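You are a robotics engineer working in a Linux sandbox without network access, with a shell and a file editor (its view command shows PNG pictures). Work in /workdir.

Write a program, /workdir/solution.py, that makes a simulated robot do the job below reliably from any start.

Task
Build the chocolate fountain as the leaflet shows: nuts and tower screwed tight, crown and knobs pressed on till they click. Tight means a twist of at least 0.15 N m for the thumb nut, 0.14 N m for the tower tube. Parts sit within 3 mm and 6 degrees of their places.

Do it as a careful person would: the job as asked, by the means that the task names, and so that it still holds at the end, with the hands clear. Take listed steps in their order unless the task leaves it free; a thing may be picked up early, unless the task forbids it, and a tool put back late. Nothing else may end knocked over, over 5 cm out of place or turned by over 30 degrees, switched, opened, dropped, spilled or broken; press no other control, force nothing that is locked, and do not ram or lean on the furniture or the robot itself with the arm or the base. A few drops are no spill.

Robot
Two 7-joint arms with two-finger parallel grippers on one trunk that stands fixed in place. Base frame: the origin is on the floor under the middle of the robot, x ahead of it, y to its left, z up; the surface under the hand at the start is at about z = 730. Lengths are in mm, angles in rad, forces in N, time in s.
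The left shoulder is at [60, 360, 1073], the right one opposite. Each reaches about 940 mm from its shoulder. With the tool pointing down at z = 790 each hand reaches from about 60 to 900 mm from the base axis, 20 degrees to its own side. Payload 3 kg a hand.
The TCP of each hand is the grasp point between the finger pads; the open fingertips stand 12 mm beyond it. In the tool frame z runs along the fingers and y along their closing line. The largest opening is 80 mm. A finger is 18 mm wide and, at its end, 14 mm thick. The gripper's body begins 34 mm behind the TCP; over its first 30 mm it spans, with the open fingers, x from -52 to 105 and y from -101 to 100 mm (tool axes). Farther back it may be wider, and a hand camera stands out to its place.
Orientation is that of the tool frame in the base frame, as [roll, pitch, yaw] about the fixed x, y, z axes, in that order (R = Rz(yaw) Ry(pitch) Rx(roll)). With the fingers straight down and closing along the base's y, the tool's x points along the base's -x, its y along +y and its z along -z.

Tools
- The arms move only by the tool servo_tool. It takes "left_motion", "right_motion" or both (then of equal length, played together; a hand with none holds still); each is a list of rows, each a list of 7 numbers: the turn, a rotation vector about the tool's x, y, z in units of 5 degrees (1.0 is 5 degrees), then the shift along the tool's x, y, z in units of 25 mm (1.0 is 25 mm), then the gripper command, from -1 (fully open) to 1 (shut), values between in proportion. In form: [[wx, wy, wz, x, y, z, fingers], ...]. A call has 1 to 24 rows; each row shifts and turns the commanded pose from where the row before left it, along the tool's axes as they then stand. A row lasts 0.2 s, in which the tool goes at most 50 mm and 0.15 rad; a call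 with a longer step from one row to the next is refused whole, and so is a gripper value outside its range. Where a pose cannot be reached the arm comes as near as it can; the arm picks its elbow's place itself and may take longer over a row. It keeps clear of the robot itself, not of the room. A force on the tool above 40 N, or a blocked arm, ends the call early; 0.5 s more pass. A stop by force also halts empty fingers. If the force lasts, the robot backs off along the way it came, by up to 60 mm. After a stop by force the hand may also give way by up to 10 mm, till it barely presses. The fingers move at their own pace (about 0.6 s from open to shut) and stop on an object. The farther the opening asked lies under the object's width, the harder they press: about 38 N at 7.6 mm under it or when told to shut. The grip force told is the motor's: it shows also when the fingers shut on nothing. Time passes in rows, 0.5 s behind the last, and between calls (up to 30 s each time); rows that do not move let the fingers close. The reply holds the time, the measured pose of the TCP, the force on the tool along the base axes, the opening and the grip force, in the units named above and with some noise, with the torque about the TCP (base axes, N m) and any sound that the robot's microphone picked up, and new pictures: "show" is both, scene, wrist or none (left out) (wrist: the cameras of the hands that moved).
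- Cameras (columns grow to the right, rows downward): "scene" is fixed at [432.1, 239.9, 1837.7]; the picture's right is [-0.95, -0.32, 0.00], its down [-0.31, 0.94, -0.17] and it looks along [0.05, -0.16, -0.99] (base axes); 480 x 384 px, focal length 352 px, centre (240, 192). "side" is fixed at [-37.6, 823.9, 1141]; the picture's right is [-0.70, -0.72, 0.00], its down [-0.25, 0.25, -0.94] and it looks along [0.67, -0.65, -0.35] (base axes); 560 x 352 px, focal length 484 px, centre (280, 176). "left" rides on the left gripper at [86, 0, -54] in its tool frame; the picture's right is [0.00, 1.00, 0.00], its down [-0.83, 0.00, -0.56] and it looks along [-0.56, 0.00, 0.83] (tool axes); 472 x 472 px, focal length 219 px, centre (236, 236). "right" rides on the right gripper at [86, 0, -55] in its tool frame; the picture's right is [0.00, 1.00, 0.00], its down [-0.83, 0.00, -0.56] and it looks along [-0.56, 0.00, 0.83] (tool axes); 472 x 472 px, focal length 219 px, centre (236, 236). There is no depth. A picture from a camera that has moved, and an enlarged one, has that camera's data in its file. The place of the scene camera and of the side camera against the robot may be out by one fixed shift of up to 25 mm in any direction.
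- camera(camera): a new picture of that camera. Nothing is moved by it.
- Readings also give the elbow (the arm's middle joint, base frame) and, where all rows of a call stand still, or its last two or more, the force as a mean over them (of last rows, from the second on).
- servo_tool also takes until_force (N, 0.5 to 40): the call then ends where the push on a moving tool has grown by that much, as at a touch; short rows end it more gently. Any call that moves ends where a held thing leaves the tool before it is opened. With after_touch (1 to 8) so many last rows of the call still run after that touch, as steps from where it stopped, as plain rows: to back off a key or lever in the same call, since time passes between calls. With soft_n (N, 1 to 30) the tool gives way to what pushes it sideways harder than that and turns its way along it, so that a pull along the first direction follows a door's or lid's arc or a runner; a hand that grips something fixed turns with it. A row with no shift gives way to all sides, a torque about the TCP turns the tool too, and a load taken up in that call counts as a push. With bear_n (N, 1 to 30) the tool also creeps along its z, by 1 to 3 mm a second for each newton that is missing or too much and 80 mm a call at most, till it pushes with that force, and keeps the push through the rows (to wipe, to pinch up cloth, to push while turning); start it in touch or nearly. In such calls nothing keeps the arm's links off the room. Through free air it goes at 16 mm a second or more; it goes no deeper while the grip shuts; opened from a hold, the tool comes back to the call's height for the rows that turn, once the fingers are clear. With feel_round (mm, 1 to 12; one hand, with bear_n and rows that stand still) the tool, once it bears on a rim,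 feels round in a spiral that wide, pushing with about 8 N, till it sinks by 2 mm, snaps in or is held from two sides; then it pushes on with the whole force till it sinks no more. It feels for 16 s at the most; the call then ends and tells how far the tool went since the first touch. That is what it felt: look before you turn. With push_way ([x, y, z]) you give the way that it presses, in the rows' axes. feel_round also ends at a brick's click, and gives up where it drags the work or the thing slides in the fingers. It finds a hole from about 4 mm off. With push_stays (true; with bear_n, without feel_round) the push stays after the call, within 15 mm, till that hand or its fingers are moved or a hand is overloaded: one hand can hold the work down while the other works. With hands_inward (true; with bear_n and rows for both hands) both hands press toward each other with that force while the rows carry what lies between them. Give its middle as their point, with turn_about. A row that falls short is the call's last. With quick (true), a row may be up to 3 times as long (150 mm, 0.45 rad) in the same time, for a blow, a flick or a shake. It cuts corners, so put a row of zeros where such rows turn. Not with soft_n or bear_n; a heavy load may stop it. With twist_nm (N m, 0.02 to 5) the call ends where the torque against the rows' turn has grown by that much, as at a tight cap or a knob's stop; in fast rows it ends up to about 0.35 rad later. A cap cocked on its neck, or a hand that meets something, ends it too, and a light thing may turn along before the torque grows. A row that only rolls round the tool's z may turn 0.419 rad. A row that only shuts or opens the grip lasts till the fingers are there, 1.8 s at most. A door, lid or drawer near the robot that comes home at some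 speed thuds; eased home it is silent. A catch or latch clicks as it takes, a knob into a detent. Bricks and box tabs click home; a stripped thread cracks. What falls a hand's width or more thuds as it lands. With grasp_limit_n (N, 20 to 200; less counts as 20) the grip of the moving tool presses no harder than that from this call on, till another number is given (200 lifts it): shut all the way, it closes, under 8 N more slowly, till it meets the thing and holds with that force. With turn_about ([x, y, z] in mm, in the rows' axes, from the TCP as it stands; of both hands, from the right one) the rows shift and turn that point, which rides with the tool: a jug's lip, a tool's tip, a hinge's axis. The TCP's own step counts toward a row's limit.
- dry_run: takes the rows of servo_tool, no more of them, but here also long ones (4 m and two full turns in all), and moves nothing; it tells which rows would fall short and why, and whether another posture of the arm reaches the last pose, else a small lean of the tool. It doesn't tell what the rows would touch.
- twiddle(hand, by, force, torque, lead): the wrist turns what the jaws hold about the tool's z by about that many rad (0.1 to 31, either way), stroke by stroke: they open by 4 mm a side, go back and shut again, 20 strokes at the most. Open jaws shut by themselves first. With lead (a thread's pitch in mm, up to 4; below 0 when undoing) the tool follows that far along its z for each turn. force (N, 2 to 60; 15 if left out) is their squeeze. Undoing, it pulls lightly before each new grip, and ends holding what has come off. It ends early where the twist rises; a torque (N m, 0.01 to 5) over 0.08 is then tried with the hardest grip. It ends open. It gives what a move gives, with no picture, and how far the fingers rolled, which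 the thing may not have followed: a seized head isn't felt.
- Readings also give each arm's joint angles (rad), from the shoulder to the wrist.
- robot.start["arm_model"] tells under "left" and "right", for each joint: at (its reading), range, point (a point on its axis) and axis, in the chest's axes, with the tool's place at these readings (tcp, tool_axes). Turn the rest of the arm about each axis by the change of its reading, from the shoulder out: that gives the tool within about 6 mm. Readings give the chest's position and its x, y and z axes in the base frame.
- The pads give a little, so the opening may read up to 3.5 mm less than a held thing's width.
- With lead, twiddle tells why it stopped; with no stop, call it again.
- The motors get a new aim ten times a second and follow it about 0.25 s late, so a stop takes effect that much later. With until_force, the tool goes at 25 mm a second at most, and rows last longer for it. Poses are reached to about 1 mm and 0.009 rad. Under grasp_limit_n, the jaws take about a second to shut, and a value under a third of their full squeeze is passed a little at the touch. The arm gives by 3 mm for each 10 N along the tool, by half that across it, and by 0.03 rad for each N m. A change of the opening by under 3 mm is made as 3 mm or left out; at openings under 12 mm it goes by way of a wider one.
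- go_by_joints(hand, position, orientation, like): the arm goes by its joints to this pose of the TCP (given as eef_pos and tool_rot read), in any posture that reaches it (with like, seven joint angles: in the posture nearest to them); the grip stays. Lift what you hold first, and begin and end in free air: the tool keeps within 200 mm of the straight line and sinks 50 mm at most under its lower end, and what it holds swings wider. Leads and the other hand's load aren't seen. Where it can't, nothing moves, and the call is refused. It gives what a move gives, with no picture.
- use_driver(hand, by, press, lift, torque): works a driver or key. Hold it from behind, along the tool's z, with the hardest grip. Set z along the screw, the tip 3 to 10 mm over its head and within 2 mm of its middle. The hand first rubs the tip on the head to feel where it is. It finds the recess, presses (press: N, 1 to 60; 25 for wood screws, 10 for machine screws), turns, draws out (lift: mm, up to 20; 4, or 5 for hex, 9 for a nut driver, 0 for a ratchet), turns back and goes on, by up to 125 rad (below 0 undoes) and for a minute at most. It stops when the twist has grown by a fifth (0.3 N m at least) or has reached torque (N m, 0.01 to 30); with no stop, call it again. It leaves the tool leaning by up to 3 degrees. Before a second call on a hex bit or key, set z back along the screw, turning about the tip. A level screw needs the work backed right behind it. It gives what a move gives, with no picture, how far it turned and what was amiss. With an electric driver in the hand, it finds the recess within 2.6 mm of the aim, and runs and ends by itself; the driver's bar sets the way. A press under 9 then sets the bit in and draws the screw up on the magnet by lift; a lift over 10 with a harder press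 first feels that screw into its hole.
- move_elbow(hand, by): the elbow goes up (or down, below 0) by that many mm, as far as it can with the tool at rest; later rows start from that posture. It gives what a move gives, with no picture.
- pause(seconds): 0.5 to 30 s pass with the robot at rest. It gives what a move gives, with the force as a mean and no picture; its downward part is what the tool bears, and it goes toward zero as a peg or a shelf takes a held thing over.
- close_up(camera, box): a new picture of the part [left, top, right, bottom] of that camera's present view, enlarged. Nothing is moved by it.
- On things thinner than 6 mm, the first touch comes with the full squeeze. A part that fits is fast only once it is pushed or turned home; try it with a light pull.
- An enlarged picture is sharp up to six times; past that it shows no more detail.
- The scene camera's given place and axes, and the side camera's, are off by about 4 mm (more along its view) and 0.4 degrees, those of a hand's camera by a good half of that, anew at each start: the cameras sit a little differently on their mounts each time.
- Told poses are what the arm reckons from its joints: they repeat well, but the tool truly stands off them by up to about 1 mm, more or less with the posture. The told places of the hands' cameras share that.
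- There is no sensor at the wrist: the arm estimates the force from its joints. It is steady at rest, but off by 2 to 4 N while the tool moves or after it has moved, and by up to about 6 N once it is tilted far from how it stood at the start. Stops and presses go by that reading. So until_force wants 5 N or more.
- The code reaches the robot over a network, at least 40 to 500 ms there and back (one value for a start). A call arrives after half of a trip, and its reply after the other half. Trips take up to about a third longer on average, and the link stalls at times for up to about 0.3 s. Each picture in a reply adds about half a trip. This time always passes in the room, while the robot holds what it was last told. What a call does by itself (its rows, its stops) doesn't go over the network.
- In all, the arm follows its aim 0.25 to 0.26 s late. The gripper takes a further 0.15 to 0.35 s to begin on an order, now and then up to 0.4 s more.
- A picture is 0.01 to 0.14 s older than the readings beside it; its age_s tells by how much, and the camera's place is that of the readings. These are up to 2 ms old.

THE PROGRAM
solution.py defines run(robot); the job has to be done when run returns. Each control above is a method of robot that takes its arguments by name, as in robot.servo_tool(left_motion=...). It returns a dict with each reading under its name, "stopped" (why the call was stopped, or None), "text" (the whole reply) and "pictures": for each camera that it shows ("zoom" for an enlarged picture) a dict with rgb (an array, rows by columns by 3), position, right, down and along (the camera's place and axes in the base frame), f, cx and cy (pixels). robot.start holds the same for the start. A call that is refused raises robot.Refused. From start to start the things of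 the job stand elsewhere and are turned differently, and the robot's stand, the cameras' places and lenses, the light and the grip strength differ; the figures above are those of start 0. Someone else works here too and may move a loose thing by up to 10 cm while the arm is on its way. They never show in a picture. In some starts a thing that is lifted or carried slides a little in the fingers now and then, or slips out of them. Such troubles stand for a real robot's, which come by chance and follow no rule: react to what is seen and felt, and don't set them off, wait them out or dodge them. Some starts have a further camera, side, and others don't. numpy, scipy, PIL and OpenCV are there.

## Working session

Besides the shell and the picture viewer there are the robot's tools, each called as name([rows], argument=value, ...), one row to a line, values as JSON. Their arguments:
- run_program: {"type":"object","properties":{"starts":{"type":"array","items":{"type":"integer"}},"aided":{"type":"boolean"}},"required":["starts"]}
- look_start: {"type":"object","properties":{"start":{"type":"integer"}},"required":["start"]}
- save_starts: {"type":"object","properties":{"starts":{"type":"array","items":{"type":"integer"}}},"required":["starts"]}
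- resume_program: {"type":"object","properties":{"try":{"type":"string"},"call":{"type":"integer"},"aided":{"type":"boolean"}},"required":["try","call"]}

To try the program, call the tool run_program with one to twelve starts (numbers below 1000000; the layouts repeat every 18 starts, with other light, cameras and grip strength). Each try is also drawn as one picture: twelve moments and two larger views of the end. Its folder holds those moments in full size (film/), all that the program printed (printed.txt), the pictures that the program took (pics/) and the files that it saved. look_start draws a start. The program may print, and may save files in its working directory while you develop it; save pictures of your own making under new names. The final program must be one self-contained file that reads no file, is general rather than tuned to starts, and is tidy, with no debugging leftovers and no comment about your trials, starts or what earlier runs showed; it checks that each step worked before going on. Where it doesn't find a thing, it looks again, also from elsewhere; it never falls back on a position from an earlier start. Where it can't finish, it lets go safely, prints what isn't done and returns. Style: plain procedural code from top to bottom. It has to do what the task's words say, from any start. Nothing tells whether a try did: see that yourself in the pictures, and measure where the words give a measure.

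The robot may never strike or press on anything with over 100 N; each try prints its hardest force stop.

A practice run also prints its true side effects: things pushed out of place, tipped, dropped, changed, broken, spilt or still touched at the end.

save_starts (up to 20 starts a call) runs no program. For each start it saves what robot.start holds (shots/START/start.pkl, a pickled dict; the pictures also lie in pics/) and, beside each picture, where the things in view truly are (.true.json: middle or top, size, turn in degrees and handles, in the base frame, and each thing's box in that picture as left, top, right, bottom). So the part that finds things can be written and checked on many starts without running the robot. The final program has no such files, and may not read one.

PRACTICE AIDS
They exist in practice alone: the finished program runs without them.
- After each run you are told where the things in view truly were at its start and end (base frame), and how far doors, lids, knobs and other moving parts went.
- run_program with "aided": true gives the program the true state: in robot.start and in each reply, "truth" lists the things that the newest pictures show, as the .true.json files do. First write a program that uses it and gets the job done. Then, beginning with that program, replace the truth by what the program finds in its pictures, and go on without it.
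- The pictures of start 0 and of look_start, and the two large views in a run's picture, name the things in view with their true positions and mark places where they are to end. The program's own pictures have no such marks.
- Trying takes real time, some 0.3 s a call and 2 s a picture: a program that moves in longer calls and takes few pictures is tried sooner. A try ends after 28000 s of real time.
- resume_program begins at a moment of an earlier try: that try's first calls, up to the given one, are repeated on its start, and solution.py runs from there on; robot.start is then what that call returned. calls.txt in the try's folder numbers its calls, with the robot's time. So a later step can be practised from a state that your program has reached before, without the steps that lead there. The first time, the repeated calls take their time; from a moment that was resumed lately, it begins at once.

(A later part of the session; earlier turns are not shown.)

```bash
cd /workdir && cat src/00_head.py src/10_motion.py src/35_room.py
```

```text
"""Build the chocolate fountain as its leaflet shows. Lengths are in mm, in the robot's base frame."""
import functools
import itertools

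import cv2
import numpy as np
from scipy.optimize import least_squares
from scipy.spatial.transform import Rotation

HANDS = ("left", "right")
UP = np.array([0.0, 0.0, 1.0])
DOWNWARD = np.diag([-1.0, 1.0, -1.0])
TABLE = 730.0
SHOULDER = {"left": np.array([60.0, 360.0, 1073.0]), "right": np.array([60.0, -360.0, 1073.0])}
WRIST_MIDDLE = {"left": -0.785, "right": 0.785}
WRIST_RANGE = 2.86
ARM = 713.0

AUGER_PITCH = 18.3
STUD_CIRCLE = 44.0
BASIN_FLOOR = 53.0
PINS = np.array([[-114.0, 32.0, 0.0], [-114.0, -32.0, 0.0]])
STUDS = STUD_CIRCLE * np.array([[1.0, 0.0, 0.0], [-0.5, 0.866, 0.0], [-0.5, -0.866, 0.0]])

# Each part, standing, from its bottom: rings (radius, z) that show from above, drums (radius, low, high) that
# make up its body, a circle on which to read its colour, and the range of that colour against the table's
# (red to green, green to blue, brightness). It is gripped at a height, where it has a width. Holes lie on the
# studs' circle; a part with bores (radius, z) is known by its drums and those.
METAL, DARK = ((-0.45, -0.62, -0.4), (-0.1, -0.18, 1.3)), ((-0.45, -0.62, -1.6), (-0.1, -0.18, -0.15))
RED, RUST = ((0.2, -0.65, -2.0), (1.5, -0.14, 1.0)), ((0.2, -0.2, -1.5), (0.9, 0.25, 0.5))
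WHITE = ((-0.45, -0.62, 0.2), (-0.1, -0.18, 1.6))
PARTS = {
    "base": dict(rings=[(70, 50)], drums=[(80, 0, 50)], spot=(58, 50), colour=RED),
    "base with basin": dict(rings=[(88, 82), (85, 82)], drums=[(88, 0, 82)], spot=(86.5, 82), colour=METAL),
    "basin": dict(rings=[(88, 32), (85, 32), (68, 3), (8.1, 3)], drums=[(88, 0, 32)], spot=(55, 3), colour=METAL,
                  holes=[(3.45, 3)], grip=(25, 3)),
    "seal": dict(rings=[(13.1, 9), (8.6, 9)], drums=[(13.1, 0, 9)], spot=(10.8, 9), colour=RUST, grip=(14, 26),
                 shut=23.5, bores=[(8.6, 9)]),
    "foot": dict(rings=[(21.5, 23), (19.1, 23)], drums=[(53, 0, 4), (21.5, 4, 23)], spot=(20.3, 23), colour=METAL,
                 holes=[(3.15, 4), (9, 4)], grip=(20, 43), under=dict(rings=[(21.5, 0)], holes=[(3.15, 0), (9, 0)])),
    "thumb nut": dict(rings=[(12.5, 29)], drums=[(7.5, 0, 17), (12.5, 17, 29)], spot=(7, 30), colour=DARK,
                      grip=(31, 25), bores=[]),
    "tube": dict(rings=[(16.2, 124.5), (15.1, 124.5)], grip=(111, 35), bores=[(14.3, 0), (15.1, 124.5)],
                 drums=[(16.2, 0, 2), (17.5, 2, 38), (21.5, 38, 42), (17.5, 42, 120), (16.2, 120, 124.5)]),
    "auger": dict(rings=[(5.4, 143)], drums=[(13.3, 0, 118), (6.6, 118, 141.5)], grip=(140, 13)),
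    "large tier": dict(rings=[(21.5, 27), (17.9, 27), (60, 2)], drums=[(60, 0, 5), (45, 5, 12), (21.5, 12, 27)],
                       spot=(42, 9), colour=METAL, grip=(29, 43)),
    "medium tier": dict(rings=[(21.5, 25), (17.9, 25), (49, 2)], drums=[(49, 0, 5), (38, 5, 12), (21.5, 12, 25)],
                        spot=(35, 9), colour=METAL, grip=(27, 43)),
    "small tier": dict(rings=[(21.5, 23), (17.9, 23), (38, 2), (33, 8.6)], drums=[(38, 0, 10), (21.5, 10, 23)],
                       spot=(27, 11), colour=METAL, grip=(25, 43)),
    "sleeve": dict(rings=[(21.5, 14), (19.1, 14)], drums=[(21.5, 0, 14)], spot=(20.3, 14), colour=DARK, grip=(15, 43),
                   bores=[(19.1, 14)]),
    "crown": dict(rings=[(26, 30), (22.9, 30), (14, 18)], drums=[(21.5, 0, 18), (26, 18, 30)], spot=(24.5, 30),
                  colour=METAL, grip=(28, 52)),
    "red knob": dict(rings=[(12.4, 17)], drums=[(12.4, 0, 17)], spot=(7, 18), colour=RED, grip=(18, 25), bores=[]),
    "white knob": dict(rings=[(12.4, 17)], drums=[(12.4, 0, 17)], spot=(7, 18), colour=WHITE, grip=(18, 25), bores=[]),
}

# The leaflet's steps: the part, its place on the base, and the height at which it first meets what is there.
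# The knobs go on the pins of their colour.
STEPS = [("basin", 50 * UP, 75), ("seal", 53 * UP, 75), ("foot", 53 * UP, 75),
         *(("thumb nut", stud + 57 * UP, 70) for stud in STUDS), ("tube", 62 * UP, 76), ("auger", 62 * UP, 187),
         ("large tier", 91.3 * UP, 207), ("sleeve", 118.3 * UP, 207), ("medium tier", 121.3 * UP, 207),
         ("sleeve", 146.3 * UP, 207), ("small tier", 151.4 * UP, 207), ("crown", 177 * UP, 207),
         ("red knob", 24 * UP, 35), ("white knob", 24 * UP, 35)]
# Tilts at which a part that has fallen may come to rest.
RESTS = {"thumb nut": (1.285, np.pi / 2, np.pi), "tube": (1.62,), "auger": (np.pi / 2,), "crown": (1.42, np.pi),
         "red knob": (np.pi / 2, np.pi), "white knob": (np.pi / 2, np.pi), "foot": (np.pi,)}
LONG = ("tube", "auger")
CLICKING = ("crown", "red knob", "white knob")
THREADS = {"thumb nut": (0.8, 5.0), "tube": (2.8, 8.0)}     # pitch and length
TIGHT = 0.33    # N m: enough over the leaflet's twists to cover the error of the arm's reading

NOW = {}        # the robot and its latest readings
JAWS = {}       # the opening last asked of each hand
LENS = {}       # how each hand's camera is told to sit on the tool
MOUNT = {}      # how far it was measured to be off that
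HELD = {}       # what each hand holds, and where in the tool's frame
THINGS = []     # the loose parts on the table
CLUTTER = []    # everything else there, as posts (x, y, radius, top)
MISTAKEN = []   # sightings that a closer look has ruled out
FAILED = []     # grips that went wrong
FALLEN = set()  # kinds of parts of which one may have fallen
FOUNTAIN = {"on": []}   # where the base stands and what is on it


class Trouble(Exception):
    """A step did not go as it should."""


def other_than(hand):
    return HANDS[1 - HANDS.index(hand)]


def turn(vector):
    return Rotation.from_rotvec(vector).as_matrix()


def spin(angle):
    return turn(UP * angle)


def turn_of(matrix):
    return Rotation.from_matrix(matrix).as_rotvec()


def heading(angle):
    return np.array([np.cos(angle), np.sin(angle), 0.0])


def bearing(vector):
    return np.arctan2(vector[1], vector[0])


def wrapped(angle, period=2 * np.pi):
    return (angle + period / 2) % period - period / 2


def apart(a, b):
    return np.hypot(a[0] - b[0], a[1] - b[1])


def lean_of(direction):
    """The shortest turn that takes the vertical to this direction."""
    pivot = np.cross(UP, direction)
    sine = np.linalg.norm(pivot)
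    return pivot * np.arctan2(sine, direction[2]) / max(sine, 1e-9)


def facing(yaw, lean=(0.0, 0.0, 0.0)):
    """Tool axes: fingers down, turned by yaw, then leaned."""
    return turn(lean) @ spin(yaw) @ DOWNWARD


# ---------------------------------------------------------------- moving

def call(control, **arguments):
    reply = getattr(NOW["robot"], control)(**arguments)
    NOW.update(reply)
    NOW["sounds"] += " ".join(line for line in reply["text"].splitlines() if line.startswith("heard"))
    return reply


def pose(hand):
    return np.array(NOW[hand + "_eef_pos"], float), Rotation.from_euler("xyz", NOW[hand + "_tool_rot"]).as_matrix()


def wrist_roll(hand):
    """How far the last joint stands from the middle of its range, counted as a yaw."""
    return np.sign(SHOULDER[hand][1]) * NOW[hand + "_joint angles"][6] - WRIST_MIDDLE[hand]


def lean_and_yaw(hand, at, axes, roll=0.0):
    """The inverse of facing(), with the yaw counted the way that the wrist can turn: nearest to this roll."""
    lean = lean_of(-axes[:, 2])
    near = bearing(at - 207 * axes[:, 2] - SHOULDER[hand]) + WRIST_MIDDLE[hand] + roll
    return lean, near + wrapped(bearing((turn(-lean) @ axes @ DOWNWARD)[:, 0]) - near)


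def plumb(hand):
    """The tool's present axes with the lean taken out."""
    return facing(lean_and_yaw(hand, *pose(hand))[1])


def rows_through(hand, poses, step=45.0, angle=0.14):
    at, axes = pose(hand)
    rows = []
    for to, to_axes in poses:
        swing = turn_of(axes.T @ to_axes)
        count = int(np.ceil(max(np.linalg.norm(to - at) / step, np.linalg.norm(swing) / angle, 0.5)))
        for _ in range(count):
            shift = (to - at) @ axes / count
            rows.append([*np.degrees(swing / count) / 5, *shift / 25, 1 - JAWS[hand] / 40])
            axes = axes @ turn(swing / count)
        at = to
    return rows


def still(hand, count):
    return [[0.0] * 6 + [1 - JAWS[hand] / 40] for _ in range(count)]


def play(hand, rows, **options):
    for first in range(0, len(rows), 24):
        reply = call("servo_tool", **{hand + "_motion": rows[first:first + 24]}, **options)
        if reply["stopped"]:
            break
    return reply


def glide(hand, at, axes=None, step=45.0, **options):
    return play(hand, rows_through(hand, [(at, pose(hand)[1] if axes is None else axes)], step), **options)


def settle(hand, at, axes, within=0.45):
    """Go straight to a pose near by and correct what the arm misses it by."""
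    for attempt in range(4):
        now, now_axes = pose(hand)
        askew = attempt < 2 and np.linalg.norm(turn_of(now_axes.T @ axes)) > 0.012
        if apart(at, now) < within + 0.1 * attempt and abs(at[2] - now[2]) < 1.0 and not askew:
            break
        goal = now + (at - now) * (0.6 if attempt else 1), axes if askew else now_axes
        play(hand, rows_through(hand, [goal], 12.0) + still(hand, 2))
        check_free(hand)


def check_free(hand):
    if np.linalg.norm(NOW[hand + "_ft_force"]) > 13:
        raise Trouble(f"the {hand} hand has met something")


def feel_toward(hand, at, force, step, slack):
    """Go straight to a place, or till the hand meets something twice at one spot. Returns how far it still is."""
    for _ in range(4):
        before = pose(hand)[0]
        stopped = glide(hand, at, step=step, until_force=force)["stopped"]
        now = pose(hand)[0]
        if not stopped or np.linalg.norm(at - now) < slack or np.linalg.norm(now - before) < 1.5:
            break
    return np.linalg.norm(at - now)


def set_jaws(hand, opening, **options):
    JAWS[hand] = float(np.clip(opening, 0, 80))
    return play(hand, still(hand, 1), **options)


def wrist_of(hand, at, axes):
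    """The middle of the wrist, as seen from the shoulder."""
    flange = at - 207 * axes[:, 2] - SHOULDER[hand]
    across = flange - axes[:, 2] * (flange @ axes[:, 2])
    return flange - 88 * across / np.linalg.norm(across)


def drawn_in(hand, at, axes):
    """The pose, moved toward the shoulder if the arm is too short for it."""
    wrist = wrist_of(hand, at, axes)
    return at - wrist * (1, 1, 0) * max(1 - np.sqrt(max(ARM ** 2 - wrist[2] ** 2, 0)) / np.hypot(*wrist[:2]), 0), axes


def route(hand, start, goal, height, stride=1.0):
    """Poses from the start up to the height, and across while turning till they are over the goal."""
    (lean, yaw), (to_lean, to_yaw) = lean_and_yaw(hand, *start, wrist_roll(hand)), lean_and_yaw(hand, *goal)
    first, last = (np.append(at[:2], max(at[2], height)) for at, _ in (start, goal))
    swing = np.hypot(to_yaw - yaw, np.linalg.norm(to_lean - lean))
    count = int(np.ceil(max(np.linalg.norm(last - first) / 42, swing / 0.135, 1) / stride))
    poses = [(first, start[1])] if first[2] > start[0][2] + 1 else []
    for share in np.arange(1, count + 1) / count:
        axes = facing(yaw + share * (to_yaw - yaw), lean + share * (to_lean - lean))
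        poses.append((first + share * (last - first), axes))
    return [drawn_in(hand, *each) for each in poses]


# ---------------------------------------------------------------- room for the hands

def steps_left():
    """The steps that are still to do, each knob with the pin of its colour."""
    pins = FOUNTAIN.get("pins", {})
    return [(kind, place + pins.get(kind, 0), mouth) for kind, place, mouth in STEPS[len(FOUNTAIN["on"]):]]


def on_base(points):
    """Points given in the frame of the fountain's base, in the robot's frame."""
    return FOUNTAIN["at"] + np.asarray(points, float) @ FOUNTAIN["axes"].T


def posts_at(posts, at, axes):
    """Posts (x, y, radius, top) given in a thing's own frame, in the base frame."""
    return [(*(at + axes @ (x, y, 0))[:2], radius, at[2] + top) for x, y, radius, top in posts]


def middle_of(thing):
    return thing["at"] + thing["axes"][:, 2] * height_of(thing["kind"]) / 2


def rims_at(thing):
    return placed(rims_of(thing["kind"]), thing["at"], thing["axes"])[0]


def posts_of(thing, core=False):
    """Upright cylinders that cover a part, or only the room that nothing else can share with it."""
    kind, at, along = thing["kind"], thing["at"], thing["axes"][:, 2]
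    drums = [drum for drum in PARTS[kind]["drums"] if not core or drum[0] <= core_of(kind)]
    if not is_lying(thing["axes"]):
        x, y, _ = middle_of(thing)
        return [(x, y, radius, at[2] + max(low * along[2], high * along[2])) for radius, low, high in drums]
    posts = []
    for radius, low, high in drums:
        for z in np.clip(np.linspace(low + 2, high - 2, int(high - low) // 9 + 1), 4, height_of(kind) - 4):
            for side in np.linspace(6 - radius, radius - 6, int(radius) // 6 + 1):
                x, y, level = at + z * along + side * np.cross(UP, along)
                posts.append((x, y, 6.0, level + radius))
    return posts


def fountain_posts(fitted, hollow=False):
    posts = [(0, 0, 80, 17), (0, 0, 77, 34), (0, 0, 74, 50), (0, 0, 3, 75)] + [(x, y, 3, 70) for x, y, _ in STUDS]
    posts += [(x, y, 24, 24) for x in (-66, -93, -120) for y in (-37, 0, 37)] + [(-136, y, 7, 24) for y in (-54, 54)]
    posts += [(x, y, 3, 35) for x, y, _ in PINS]
    for kind, (x, y, z) in fitted:
        if kind == "basin" and hollow:
            posts += [(*out * heading(angle)[:2], 4, z + high) for angle in np.radians(np.arange(0, 360, 5))
                      for out, high in ((77, 17), (84, 32))]
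        else:
            posts += [(x, y, radius, z + high) for radius, _, high in PARTS[kind]["drums"]]
    return posts_at(posts, FOUNTAIN["at"], FOUNTAIN["axes"])


def in_basin(thing):
    return apart(middle_of(thing), FOUNTAIN["at"]) < 80


def all_posts(*but, later=0, hollow=False):
    """Posts for everything but these parts, as it stands now or will stand so many steps later.

    The basin counts as solid unless the fingers are to go into it."""
    steps = steps_left()[:later]
    gone = {kind for kind, _, _ in steps} - {kind for kind, _, _ in steps_left()[later:]}
    things = [thing for thing in THINGS if thing["kind"] not in gone and not any(thing is other for other in but)]
    loose = [post for thing in things for post in posts_of(thing)]
    fitted = FOUNTAIN["on"] + [(kind, place) for kind, place, _ in steps]
    return np.array([*CLUTTER, *loose, *fountain_posts(fitted, hollow or any(map(in_basin, but)))])


@functools.cache
def gripper_points(opening):
    """Points on the gripper's underside, in the tool's frame: the fingers first."""
    fingers = [(x, side * (opening / 2 + out), z) for side in (-1, 1) for x in (-9, 0, 9)
               for out, z in ((0, 12), (14, 12), (20, -10), (26, -27))]
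    palm = [(x, y, -37) for x in (-24, 0, 24) for y in np.linspace(-102, 102, 13)]
    palm += [(x, y, -37) for x in np.linspace(-24, 24, 7) for y in (-17, -8, 0, 8, 17)]
    palm += [(x, y, z) for x in (-31, 31) for y in np.linspace(-102, 102, 7) for z in (-50, -105)]
    box = [(x, y, z) for x in (-52, -40) for y in (-30, 0, 30) for z in (-47, -85)]
    camera = [(x, y, z) for x, z in ((45, -60), (62, -60), (78, -48), (95, -52), (110, -66), (110, -85))
              for y in (-14, 0, 14)]
    return np.array(fingers + palm + box + camera, float), len(fingers)


def in_reach(hand, at, axes, spare=0.25):
    """Whether the arm is long enough for this pose, and the wrist has so many rad to spare."""
    roll = lean_and_yaw(hand, at, axes)[1] - bearing(at - 207 * axes[:, 2] - SHOULDER[hand]) - WRIST_MIDDLE[hand]
    return 235 < np.linalg.norm(wrist_of(hand, at, axes)) < ARM and abs(roll) < WRIST_RANGE - spare


def least_gap(points, radii, posts):
    sideways = np.hypot(points[:, :1] - posts[:, 0], points[:, 1:2] - posts[:, 1]) - posts[:, 2]
    above = points[:, 2:] - posts[:, 3]
    gaps = np.where((sideways > 0) & (above > 0), np.hypot(sideways, above), np.maximum(sideways, above))
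    return (gaps - radii).min(initial=40.0)


def clearance(hand, at, axes, opening, posts, load=None):
    """The least gap between the posts and the gripper, its forearm and the points of its load."""
    own, fingers = gripper_points(opening)
    points = (own if load is None else np.vstack([own, load])) @ axes.T + at
    low, high = points.min(0) - 40, points.max(0) + 40
    near = np.all((posts[:, :2] + posts[:, 2:3] > low[:2]) & (posts[:, :2] - posts[:, 2:3] < high[:2]), axis=1)
    wrist = wrist_of(hand, at, axes)
    length = np.linalg.norm(wrist)
    upward = UP - wrist * wrist[2] / length ** 2
    elbow = 0.45 * wrist + 0.7 * upward / np.linalg.norm(upward) * np.sqrt(max(360 ** 2 - length ** 2 / 4, 0))
    arm = np.array([at - 130 * axes[:, 2], at - 200 * axes[:, 2], *np.linspace(wrist, elbow, 6) + SHOULDER[hand]])
    radii = np.array([[50], [60], [80], [80], [70], [65], [65], [65]])
    return min(points[fingers:len(own), 2].min() - TABLE, (arm[:, 2:] - radii).min() - TABLE,
               least_gap(points, 0, posts[near & (posts[:, 3] > low[2])]), least_gap(arm, radii, posts))


def tip_height(at, axes, opening):
    """How far the gripper's lowest point is over the table."""
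    return (gripper_points(opening)[0] @ axes.T + at)[:, 2].min() - TABLE


def load_of(hand):
    return rims_at(HELD[hand]) if hand in HELD else None


def unwind(hand):
    """Go up and aside by the joints, into the arm's plain posture."""
    at, axes = pose(hand)
    glide(hand, *drawn_in(hand, np.append(at[:2], max(at[2], TABLE + 390)), axes), step=30.0)
    side = np.sign(SHOULDER[hand][1])
    call("go_by_joints", hand=hand, position=[460.0, 440.0 * side, TABLE + 390], orientation=[np.pi, 0.0, np.pi],
         like=[-0.2, -0.5, 0.0, 2.4, 0.0, 1.2, -0.2])


def travel(hand, at, axes):
    """Go up, across at the lowest height that is clear, and down to a pose, slowly at the end."""
    posts, load = all_posts(), load_of(hand)
    opening = max(JAWS[hand], NOW[hand + "_opening"])
    for attempt in range(2):
        if attempt or abs(NOW[hand + "_joint angles"][0]) > 2.0:
            unwind(hand)
        start = pose(hand)
        for height in np.arange(min(start[0][2], at[2]), TABLE + 420, 10):
            ends = [(np.append(there[:2], max(there[2], height)), turned) for there, turned in (start, (at, axes))]
            way = [*ends, *route(hand, *ends, height, 0.3)]
            if all(clearance(hand, *each, opening, posts, load) > 14 for each in way):
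                break
        poses = route(hand, start, (at, axes), height)
        poses += [(at + rise * UP, axes) for rise in (39, 26, 13, 0) if at[2] + rise < poses[-1][0][2]]
        reply = play(hand, rows_through(hand, poses) + still(hand, 2))
        if "at its end" not in reply["text"] or np.linalg.norm(pose(hand)[0] - at) < 4:
            break
    check_free(hand)
    if reply["stopped"] or np.linalg.norm(pose(hand)[0] - at) > 12:
        raise Trouble(f"the {hand} hand did not get where it was sent")


def park(hand):
    at = np.array([380.0, 520.0 * np.sign(SHOULDER[hand][1]), TABLE + 330])
    if np.linalg.norm(pose(hand)[0] - at) > 30:
        travel(hand, at, facing(0))


def make_way_for(hand):
    park(other_than(hand))


def arm_follows(hand, poses):
    """Whether the arm, by a dry run, gets to the first of these poses and on through the others."""
    way = route(hand, pose(hand), poses[0], max(poses[0][0][2], TABLE + 150))
    rows = rows_through(hand, way[len(way) // 12::len(way) // 12 + 1] + poses, 1000.0, 1.5)
    return "fall short" not in call("dry_run", **{hand + "_motion": rows})["text"]


def shows(hand, at, axes, points):
    """Whether the camera would see nearly all these points from this pose, past the fingers and what they hold."""
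    lens = lens_at(hand, at, axes)
    seen = in_view(lens, points)
    if hand in HELD:
        there, turned = at + axes @ HELD[hand]["at"], axes @ HELD[hand]["axes"]
        drums = [(radius + 2, low, high) for radius, low, high in PARTS[HELD[hand]["kind"]]["drums"]]
        seen &= ~hidden((points - there) @ turned, (lens["at"] - there) @ turned, drums)
    return seen.mean() > 0.87


def go_to_see(hand, points, axes, up):
    """Go to the lowest clear pose that shows these points from so far up at least, turned so if that can be."""
    posts, load = all_posts(), load_of(hand)
    top = np.append((points.min(0) + points.max(0))[:2] / 2, points[:, 2].max())
    points = points[::len(points) // 24 + 1]
    lean, yaw = lean_and_yaw(hand, top, axes)
    outward = 0.35 * np.cross(heading(bearing(top - SHOULDER[hand])), UP)
    for tilt, extra, rise, across, along in itertools.product(
            (lean, outward), (0, -0.4, 0.4, -0.9, 0.9, np.pi), range(0, 200, 20), (0, 45, -45), (69, 86, 43, 17, 0)):
        axes = facing(yaw + extra, tilt)
        at = top - axes @ (along, across, 0) * (1, 1, 0) + (up + rise) * UP
        if (in_reach(hand, at, axes, 0.1) and shows(hand, at, axes, points)
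                and clearance(hand, at, axes, JAWS[hand], posts, load) > 9):
            return travel(hand, at, axes)
    raise Trouble("there is no room to take a close look")
```

```bash
cd /workdir && cat src/50_handle.py
```

```text
# ---------------------------------------------------------------- taking parts and putting them down

def calibrate(hand):
    """Measure how the hand's camera really sits, from four views of one hub."""
    make_way_for(hand)
    plans, posts = [], all_posts()
    stations = ((0, 0, 0, 170), (-1.45, 0, 0, 55), (0, 70, 45, 55), (1.45, 0, 0, 55))
    for thing in THINGS:
        if thing["kind"].endswith(("tier", "foot", "sleeve", "crown")):
            top = thing["at"] + UP * height_of(thing["kind"])
            middle = bearing(top - SHOULDER[hand]) + 0.5 * WRIST_MIDDLE[hand]
            for extra in (0, 30, 60):
                poses = [(top - facing(middle + yaw) @ (side, across, up + extra), facing(middle + yaw))
                         for yaw, side, across, up in stations]
                if all(in_reach(hand, *each) and clearance(hand, *each, 80, posts) > 15 for each in poses):
                    cost = 3 * extra + abs(apart(top, SHOULDER[hand]) - 550) + 200 * (thing["kind"] == "sleeve")
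                    plans.append((cost + 300 * sum(apart(top, at) < 20 for _, at, _ in FAILED), thing, top, poses))
    if not plans:
        raise Trouble(f"the {hand} camera has nothing to be measured on")
    _, thing, top, poses = min(plans, key=lambda plan: plan[0])
    hub, views = outline([(radius, 0) for radius, _ in PARTS[thing["kind"]]["rings"][:2]]), []
    for each in poses:
        travel(hand, *each)
        camera = look(hand, hub[0] + top, 14)
        seen, _, share = locate(camera, hub, top, np.eye(3), (12, 12, 6, 0, 0, 0))
        views.append((camera, seen))
        if share < 0.5 or solve_mount(hand, views, top[2]) > 3.5:
            MOUNT[hand] = np.zeros(6)
            FAILED.append((thing["kind"], top, np.eye(3)))
            raise Trouble(f"the {hand} camera could not be measured")
        top = np.append(seen[:2], top[2])


def tip_depth(lean):
    """How far under the TCP the fingertips reach when the tool leans so about their closing line."""
    return 12 * np.cos(lean) + 9 * abs(np.sin(lean))


def grasps(thing):
    """Ways to grip a part: the tool's place and axes, what speaks against them, and if they serve for fitting it."""
    kind, at, axes = thing["kind"], thing["at"], thing["axes"]
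    height = PARTS[kind]["grip"][0]
    yaws, leans = np.radians(np.arange(0, 360, 15)), (0.0, -0.3, 0.3, -0.55, 0.55, -0.78, 0.78, -1.0, 1.0)
    if kind == "basin":
        for yaw, side in itertools.product(yaws, (-1, 1)):
            out, tilt = side * facing(yaw)[:, 1], turn(lean_of(axes[:, 2]))
            yield at + tilt @ (84.1 * out + height * UP), tilt @ facing(yaw, 0.3 * np.cross(UP, out)), 0.0, True
    elif is_upright(axes):
        for yaw, lean, higher in itertools.product(yaws, leans, (0, 4) if kind.endswith(("knob", "nut")) else (0,)):
            tool = facing(yaw, lean_of(axes[:, 2])) @ turn((0, lean, 0))
            over = axes[:, 2] * (height + tip_depth(lean) - 12 + higher)
            back = 7 * (abs(lean) > 0.7) * tool[:, 2] * (1, 1, 0)
            yield at + over - back, tool, 25 * abs(lean) + 1.5 * higher, not higher and abs(lean) < 0.4
    elif kind in LONG:
        rolls = ((0, 0), (0, 6), (-0.17, 3), (0.17, 3), (-0.12, 6), (0.12, 6), (-0.33, 6), (0.33, 6))
        rolls += ((-0.33, 10.5), (0.33, 10.5)) * (kind == "auger")
        levels = 58, 22, 76, 94, 104, 114, 10, height_of(kind) - 5
        for z, way, lean, (roll, higher) in itertools.product(levels, (1, -1), leans, rolls):
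            along = axes[:, 2] * way
            across = np.cross(UP, along) / np.hypot(*along[:2])
            tool = np.column_stack([-along, across, np.cross(across, along)]) @ turn((roll, 0, 0))
            cost = 25 * abs(lean) + 25 * abs(roll) + higher + abs(z - 58) / 15
            fits = z in (22, 58) and (way, lean) == (1, 0)
            yield at + axes[:, 2] * z - higher * tool[:, 2], tool @ turn((0, lean, 0)), cost, fits
    elif is_lying(axes):
        head, middle, floor = height_of(kind) - 6, height_of(kind) / 2, rims_at(thing)[:, 2].min()
        holds = (head, 0), (head, np.pi), (5, 0), (5, np.pi), (middle, np.pi / 2), (middle, -np.pi / 2)
        for (z, way), lean, higher in itertools.product(holds, (0.9, 0.78, 0.0, 0.3, -0.3, 0.55), (0, 4)):
            there = at + axes[:, 2] * z
            there[2] = max(there[2], floor + tip_depth(lean) + 1.5) + higher
            rights_it = (z, way) == (head, 0) and lean > 0.7
            cost = 20 - 20 * lean if rights_it else 50 + 25 * abs(lean) + 6 * (z != head)
            yield there, facing(bearing(axes[:, 2]) + way) @ turn((0, lean, 0)), cost + 2 * higher, False
    elif kind == "foot":
        for arm, way in itertools.product(STUDS @ axes.T / STUD_CIRCLE, (0, np.pi)):
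            yield at + 6 * arm - 6 * UP, facing(bearing(arm) + way), 0.0, True
    else:
        for yaw, lean in itertools.product(yaws, leans[:5]):
            yield at + UP * (tip_depth(lean) - 12), facing(yaw) @ turn((0, lean, 0)), 25 * abs(lean), lean == 0


def opening_for(kind):
    return PARTS[kind]["grip"][1] + (19 if kind == "basin" else 12)


def is_end_to_end(held):
    return bool(abs(held["axes"][1, 2]) > 0.7)


def opening_round(held):
    """How far the fingers open to take or leave a part that lies so between them."""
    kind, level = held["kind"], -held["at"] @ held["axes"][:, 2]
    if is_end_to_end(held):
        return height_of(kind) + 14
    radii = [radius for radius, low, high in PARTS[kind]["drums"] if low - 9 < level < high + 9]
    return round(2 * max(radii)) + 12 if radii and "holes" not in PARTS[kind] else opening_for(kind)


def grip_on(thing, at, axes):
    """A part's pose in the frame of a tool that stands so."""
    return {"kind": thing["kind"], "at": (thing["at"] - at) @ axes, "axes": axes.T @ thing["axes"]}


def tool_for(held, at, axes):
    """The tool's pose that gives a held part this pose."""
    tool = axes @ held["axes"].T
    return at - tool @ held["at"], tool


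def held_pose(hand):
    at, axes = pose(hand)
    return at + axes @ HELD[hand]["at"], axes @ HELD[hand]["axes"]


def strain(hand, at, axes):
    """How much turning, stretching and reaching across a pose asks of the arm."""
    yaw = lean_and_yaw(hand, at, axes)[1]
    middle = bearing(at - SHOULDER[hand]) + WRIST_MIDDLE[hand]
    stretch = max(np.linalg.norm(wrist_of(hand, at, axes)) - 660, 0) / 25
    across = max(-at[1] * np.sign(SHOULDER[hand][1]) - 200, 0) / 8
    return 0.4 * (yaw - middle) ** 2 + 0.8 * abs(yaw - lean_and_yaw(hand, *pose(hand))[1]) + stretch + across


def open_grasps(thing, hands, posts, doubt=2.0):
    """The grips of a part that are in reach and clear but for so many mm, each with its hand and the room round it."""
    inside = in_basin(thing)
    for (at, axes, cost, fits), hand in itertools.product(grasps(thing), hands):
        if in_reach(hand, at, axes) and in_reach(hand, at + 45 * UP, axes) and (axes[2, 2] < -0.85 or not inside):
            opening = opening_round(grip_on(thing, at, axes))
            room = clearance(hand, at, axes, opening, posts)
            if room > -doubt and tip_height(at, axes, opening) > 0:
                yield hand, at, axes, cost, fits and not inside, room


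def choose_grasp(thing, hands, suits, doubt):
    """The best hand and pose for gripping a part, and whether suits() accepts that grip; if not, it is a makeshift."""
    options = []
    for hand, at, axes, cost, fits, room in open_grasps(thing, hands, all_posts(thing), doubt):
        failed = sum(kind == thing["kind"] and np.linalg.norm(at - there) < 20 and np.trace(axes.T @ turned) > 2.8
                     for kind, there, turned in FAILED)
        merit = min(room, 14) + 4 * min(room, 5) + 6 * min(room, 1.5) - cost - strain(hand, at, axes) - 12 * failed
        options.append((merit, hand, at, axes, fits))
    options.sort(key=lambda option: -option[0])
    for direct in (True, False):
        for merit, hand, at, axes, fits in options:
            if not direct or fits and merit > options[0][0] - 18 and suits(hand, grip_on(thing, at, axes)):
                make_way_for(hand)
                if arm_follows(hand, [(at + 45 * UP, axes), (at, axes)]):
                    return hand, at, axes, direct
    MISTAKEN.append((thing["kind"], thing["at"]))
    raise Trouble(f"no hand can get at the {thing['kind']}")


def inspect(hand, thing, axes):
    """Look at a loose part from close above, and note where exactly it is and how it rests."""
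    kind, inside = thing["kind"], in_basin(thing)
    long_way = kind in LONG and is_lying(thing["axes"])
    JAWS[hand] = 80.0
    if not is_upright(thing["axes"]) and kind not in LONG:
        axes = facing(lean_and_yaw(hand, thing["at"], axes)[1])
    go_to_see(hand, rims_at(thing), axes, 35 + min(radius_of(kind) + 50 * long_way, 70))
    for reach in (14.0, 7.0, 2.0) if long_way else (14.0, 2.0):
        shape = shape_of(kind, eye_of(hand), thing["at"], thing["axes"])
        camera = look(hand, placed(shape, thing["at"], thing["axes"])[0], reach + 4)
        rise = 0.3 + reach / 2 * (long_way or inside)
        if long_way:
            at, axes, share = find_either_way(camera, kind, thing["at"], thing["axes"], reach, rise)
        elif kind in FALLEN and kind not in LONG and reach > 2 and not inside:
            at, axes, share = find_fallen(camera, kind, np.append(middle_of(thing)[:2], TABLE), reach, rise)
        else:
            at, axes, share = find_part(camera, kind, thing["at"], thing["axes"], reach, rise)
        if share < (0.3 if kind in LONG or inside or not is_upright(axes) else 0.45):
            MISTAKEN.append((kind, thing["at"]))
            FALLEN.add(kind)
            raise Trouble(f"the {kind} is not where it was seen")
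        thing.update(at=at, axes=axes)


def gripping(hand):
    return NOW[hand + "_opening"] > 0.8 and NOW[hand + "_grip_force"] > 0.7


def check_grip(hand):
    if not gripping(hand):
        raise Trouble(f"the {HELD[hand]['kind']} has slipped out of the fingers")


def shut_on(hand, kind):
    """Shut the fingers on a part. A soft one is only dented; if it is squashed or loose, they shut anew."""
    opening = PARTS[kind].get("shut", 0)
    set_jaws(hand, opening)
    for _ in range(5 if opening else 0):
        play(hand, still(hand, 3))
        if gripping(hand) and NOW[hand + "_opening"] > opening - 1.2:
            break
        set_jaws(hand, opening_for(kind))
        set_jaws(hand, opening)


def grip(hand, thing, at, axes):
    """Feel the way to the pose in which the fingers take a part, and shut them on it."""
    kind = thing["kind"]
    if feel_toward(hand, at, 9, 6.0, 2.5) > 3:
        raise Trouble(f"the fingers met something on their way to the {kind}")
    settle(hand, at, axes, 0.7)
    shut_on(hand, kind)
    held, widths = grip_on(thing, at, axes), [PARTS[kind]["grip"][1]]
    if not is_upright(thing["axes"]):
        widths += [2 * radius for radius, _, _ in PARTS[kind]["drums"]] + [height_of(kind) + 2] * is_end_to_end(held)
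    if not gripping(hand) or not any(-4.5 < NOW[hand + "_opening"] - width < 3 for width in widths):
        set_jaws(hand, opening_round(held))
        raise Trouble(f"the {kind} is not properly between the fingers")
    HELD[hand] = grip_on(thing, *pose(hand))
    HELD[hand]["at"][1] = held["at"][1]


def pick_up(hand, thing, at, axes):
    kind = thing["kind"]
    above = np.append(at[:2], rims_at(thing)[:, 2].max() + 24)
    JAWS[hand] = opening_round(grip_on(thing, at, axes))
    travel(hand, above, axes)
    settle(hand, above, axes, 1.2)
    FAILED.append((kind, at, axes))
    grip(hand, thing, at, axes)
    THINGS[:] = [other for other in THINGS if other is not thing]
    if glide(hand, at + UP * (45 if kind == "auger" else 40), step=15.0)["stopped"]:
        raise Trouble(f"the {kind} could not be lifted")
    check_grip(hand)
    FAILED.pop()


def check_hold(hand):
    """Look at the held part, and note it if it has slid or turned in the fingers."""
    check_grip(hand)
    kind, (tool, tool_axes), (at, axes) = HELD[hand]["kind"], pose(hand), held_pose(hand)
    eye = eye_of(hand)
    camera = look(hand, placed(shape_of(kind, eye, at, axes), at, axes)[0], 10)
    across = tool_axes[:, 1] @ axes
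    squash = np.outer(across, across) * (1 - NOW[hand + "_opening"] / PARTS[kind]["grip"][1]) * ("shut" in PARTS[kind])
    tight, wide = (1.5, 0.8, 0.6, 0.02, 0.04, 0.03), (7, 2, 7, 0.1, 0.2, 0.2)
    guesses = [(0, tight, 0.0), (0, wide, 0.08)] + [(tilt, wide, 0.15) for tilt in (-0.35, 0.35, -0.7, 0.7)]
    best = 0.3
    for tilt, reach, doubt in guesses:
        if tilt and best > 0.5:
            break
        swing = turn(tilt * tool_axes[:, 1])
        guess = tool + swing @ (at - tool), swing @ axes
        shape = placed(shape_of(kind, eye, *guess), 0, np.eye(3) - squash)
        there, turned, share = locate(camera, shape, *guess, reach, tool_axes, tool)
        if share - doubt > best:
            best = share - doubt
            HELD[hand] = grip_on({"kind": kind, "at": there, "axes": turned}, tool, tool_axes)


def let_go(hand, rise):
    set_jaws(hand, NOW[hand + "_opening"] + 11)
    HELD.pop(hand, None)
    if rise:
        glide(hand, pose(hand)[0] + UP * rise, step=20.0)


def lower(hand, height, force=7.0, step=2.0, slack=5.0):
    """Lower the held part to this height, or till it meets something. Returns how far short of the height it is."""
    return feel_toward(hand, pose(hand)[0] + UP * (height - held_pose(hand)[0][2]), force, step, slack)


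def best_rest(held):
    """The turn in which to put a held part down: upright if its grip allows, else on its head, else on its side."""
    if is_end_to_end(held):
        return facing(0) @ held["axes"]
    kind, axis = held["kind"], held["axes"][:, 2]
    slant, slack = np.arctan2(-axis[0], -axis[2]), 0.1 if kind in ("thumb nut", *LONG) else 0.35
    options = []
    for tilt, side in itertools.product((0.0, *RESTS.get(kind, ())), (1, -1)):
        due = wrapped(side * tilt - slant)
        lean = np.clip(due, -0.58, 1.02)
        options.append((max(abs(due - lean), slack), round(np.sin(tilt), 2), lean))
    lean = min(options)[2]
    tilted, axes = turn((0, slant + lean, 0)), facing(0) @ turn((0, lean, 0)) @ held["axes"]
    return tilted @ turn(-lean_of(axes[:, 2] @ tilted)) @ tilted.T @ axes


def set_down(hand):
    """Put the held part on a free place on the table where both hands can get at it."""
    held, posts, options = HELD[hand], np.vstack([all_posts(), all_posts(later=len(STEPS))]), []
    kind, level = held["kind"], best_rest(held)
    size = max(radius_of(kind), height_of(kind) / 2)
    for x, y in itertools.product(range(420, 760, 20), range(-260, 420, 20)):
        spot = np.array([x, y, TABLE])
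        room = (np.hypot(posts[:, 0] - x, posts[:, 1] - y) - posts[:, 2]).min() - size
        far = max(apart(spot, SHOULDER[each]) for each in HANDS)
        options.append((min(room, 45) - max(far - 740, 0) / 2 - apart(spot, pose(hand)[0]) / 60, spot))
    for _, spot in sorted(options, key=lambda option: -option[0])[:60]:
        things = [resting(kind, spin(yaw) @ level, spot) for yaw in np.radians(np.arange(0, 360, 15))]
        for thing in sorted(things, key=lambda thing: strain(hand, *tool_for(held, thing["at"], thing["axes"]))):
            at, axes = tool_for(held, thing["at"], thing["axes"])
            short = max(1.5 - tip_height(at, axes, NOW[hand + "_opening"]), 0)
            if (not in_reach(hand, at, axes)
                    or clearance(hand, at + (short + 5) * UP, axes, opening_round(held), posts, load_of(hand)) < 6):
                continue
            retaken = not is_lying(level) or any(
                (fits if kind in LONG else cost < 20) and in_reach(each, there, turned)
                and clearance(each, there + 5 * UP, turned, opening_for(kind), posts) > 6
                for there, turned, cost, fits in grasps(thing) for each in HANDS)
            if retaken and arm_follows(hand, [(at + 40 * UP, axes), (at, axes)]):
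                travel(hand, at + (short + 10) * UP, axes)
                check_grip(hand)
                lower(hand, thing["at"][2] + (short or -3))
                let_go(hand, 45.0)
                FOUNTAIN.pop("left at", None)
                THINGS.append(dict(thing, score=1.0))
                return THINGS[-1]
    raise Trouble(f"there is no free place for the {kind}")


def take(thing, suits):
    """Look at a part and pick it up. Returns the hand, and whether the grip is one that suits()."""
    hand, at, axes, _ = choose_grasp(thing, HANDS, suits, 10.0)
    inspect(hand, thing, axes)
    hand, at, axes, direct = choose_grasp(thing, [hand], suits, 2.0 + 4 * mistakes_about(thing))
    pick_up(hand, thing, at, axes)
    return hand, direct


def fetch(kind, suits):
    """Pick up a part in a grip that suits(); if there is none where it is, move it first. Returns the hand."""
    things = [thing for thing in THINGS if thing["kind"] == kind]
    if not things:
        raise Trouble(f"the {kind} was not found")
    thing = max(things, key=lambda each: (in_basin(each), 100 * best_room(each) - apart(each["at"], (400, 0))))
    for _ in range(6):
        hand, direct = take(thing, suits)
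        if direct:
            return hand
        if in_basin(thing):
            check_hold(hand)
        thing = set_down(hand)
    raise Trouble(f"the {kind} could not be taken in a useful grip")


def best_room(thing, *without, later=0):
    """How much room, up to 8 mm, there is to grip a part now or so many steps later."""
    best = -2.0
    for *_, room in open_grasps(thing, HANDS, all_posts(thing, *without, later=later)):
        best = max(best, room)
        if best > 8:
            return 8.0
    return best


def move_cornered_parts():
    """Move parts into the open that could hardly be got at once the fountain has grown, or what blocks them."""
    turns = {kind: later for later, (kind, _, _) in enumerate(steps_left())}
    for thing in list(THINGS):
        later = turns[thing["kind"]]
        then = best_room(thing, later=later)
        if then < 7 and best_room(thing) > then + 0.5:
            set_down(take(thing, lambda hand, held: False)[0])
        elif then < 2:
            near = [other for other in THINGS if other is not thing and apart(middle_of(other), middle_of(thing)) < 130]
            for other in near:
                if min(best_room(thing, other, later=later), best_room(other)) > 4:
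                    set_down(take(other, lambda hand, held: False)[0])
                    break


def pass_over(giver):
    """Let the other hand take by its top a part that is held by its middle or its bottom. Returns that hand."""
    taker, kind, posts = other_than(giver), HELD[giver]["kind"], all_posts()
    side, end_on = np.sign(SHOULDER[taker][1]), is_upright(HELD[giver]["axes"])
    lean = side * np.array([np.pi / (2 if end_on else 4), 0, 0])
    giving, taking = facing(side * np.pi / 2, lean), facing(0 if end_on else -side * np.pi / 2, -lean)
    for height in np.arange(170.0, 400.0, 10.0):
        end = np.array([480.0, 0.0, TABLE + height])
        there = end - giving @ (HELD[giver]["at"] + HELD[giver]["axes"][:, 2] * height_of(kind))
        rooms = clearance(giver, there, giving, 50, posts, load_of(giver)), clearance(taker, end, taking, 80, posts)
        if min(rooms) > 30:
            break
    travel(giver, there, giving)
    check_hold(giver)
    at, axes = held_pose(giver)
    JAWS[taker] = opening_for(kind) + 12
    travel(taker, at + axes[:, 2] * (height_of(kind) + 30), taking)
    shape = shape_of(kind, eye_of(taker), at, axes)
    camera = look(taker, placed(shape, at, axes)[0], 8)
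    at, axes, share = locate(camera, shape, at, axes, (5, 5, 2, 0.05, 0.05, 0.05), axes)
    if share < 0.3:
        raise Trouble(f"the {kind} was not seen in the other hand")
    taking = taking @ turn(lean_of(-axes[:, 2] @ taking))
    end = at + axes[:, 2] * PARTS[kind]["grip"][0]
    settle(taker, end + axes[:, 2] * 30, taking, 1.0)
    grip(taker, {"kind": kind, "at": at, "axes": axes}, end, taking)
    set_jaws(giver, NOW[giver + "_opening"] + 24)
    del HELD[giver]
    glide(giver, pose(giver)[0] - 70 * giving[:, 2], step=25.0)
    park(giver)
    return taker
```

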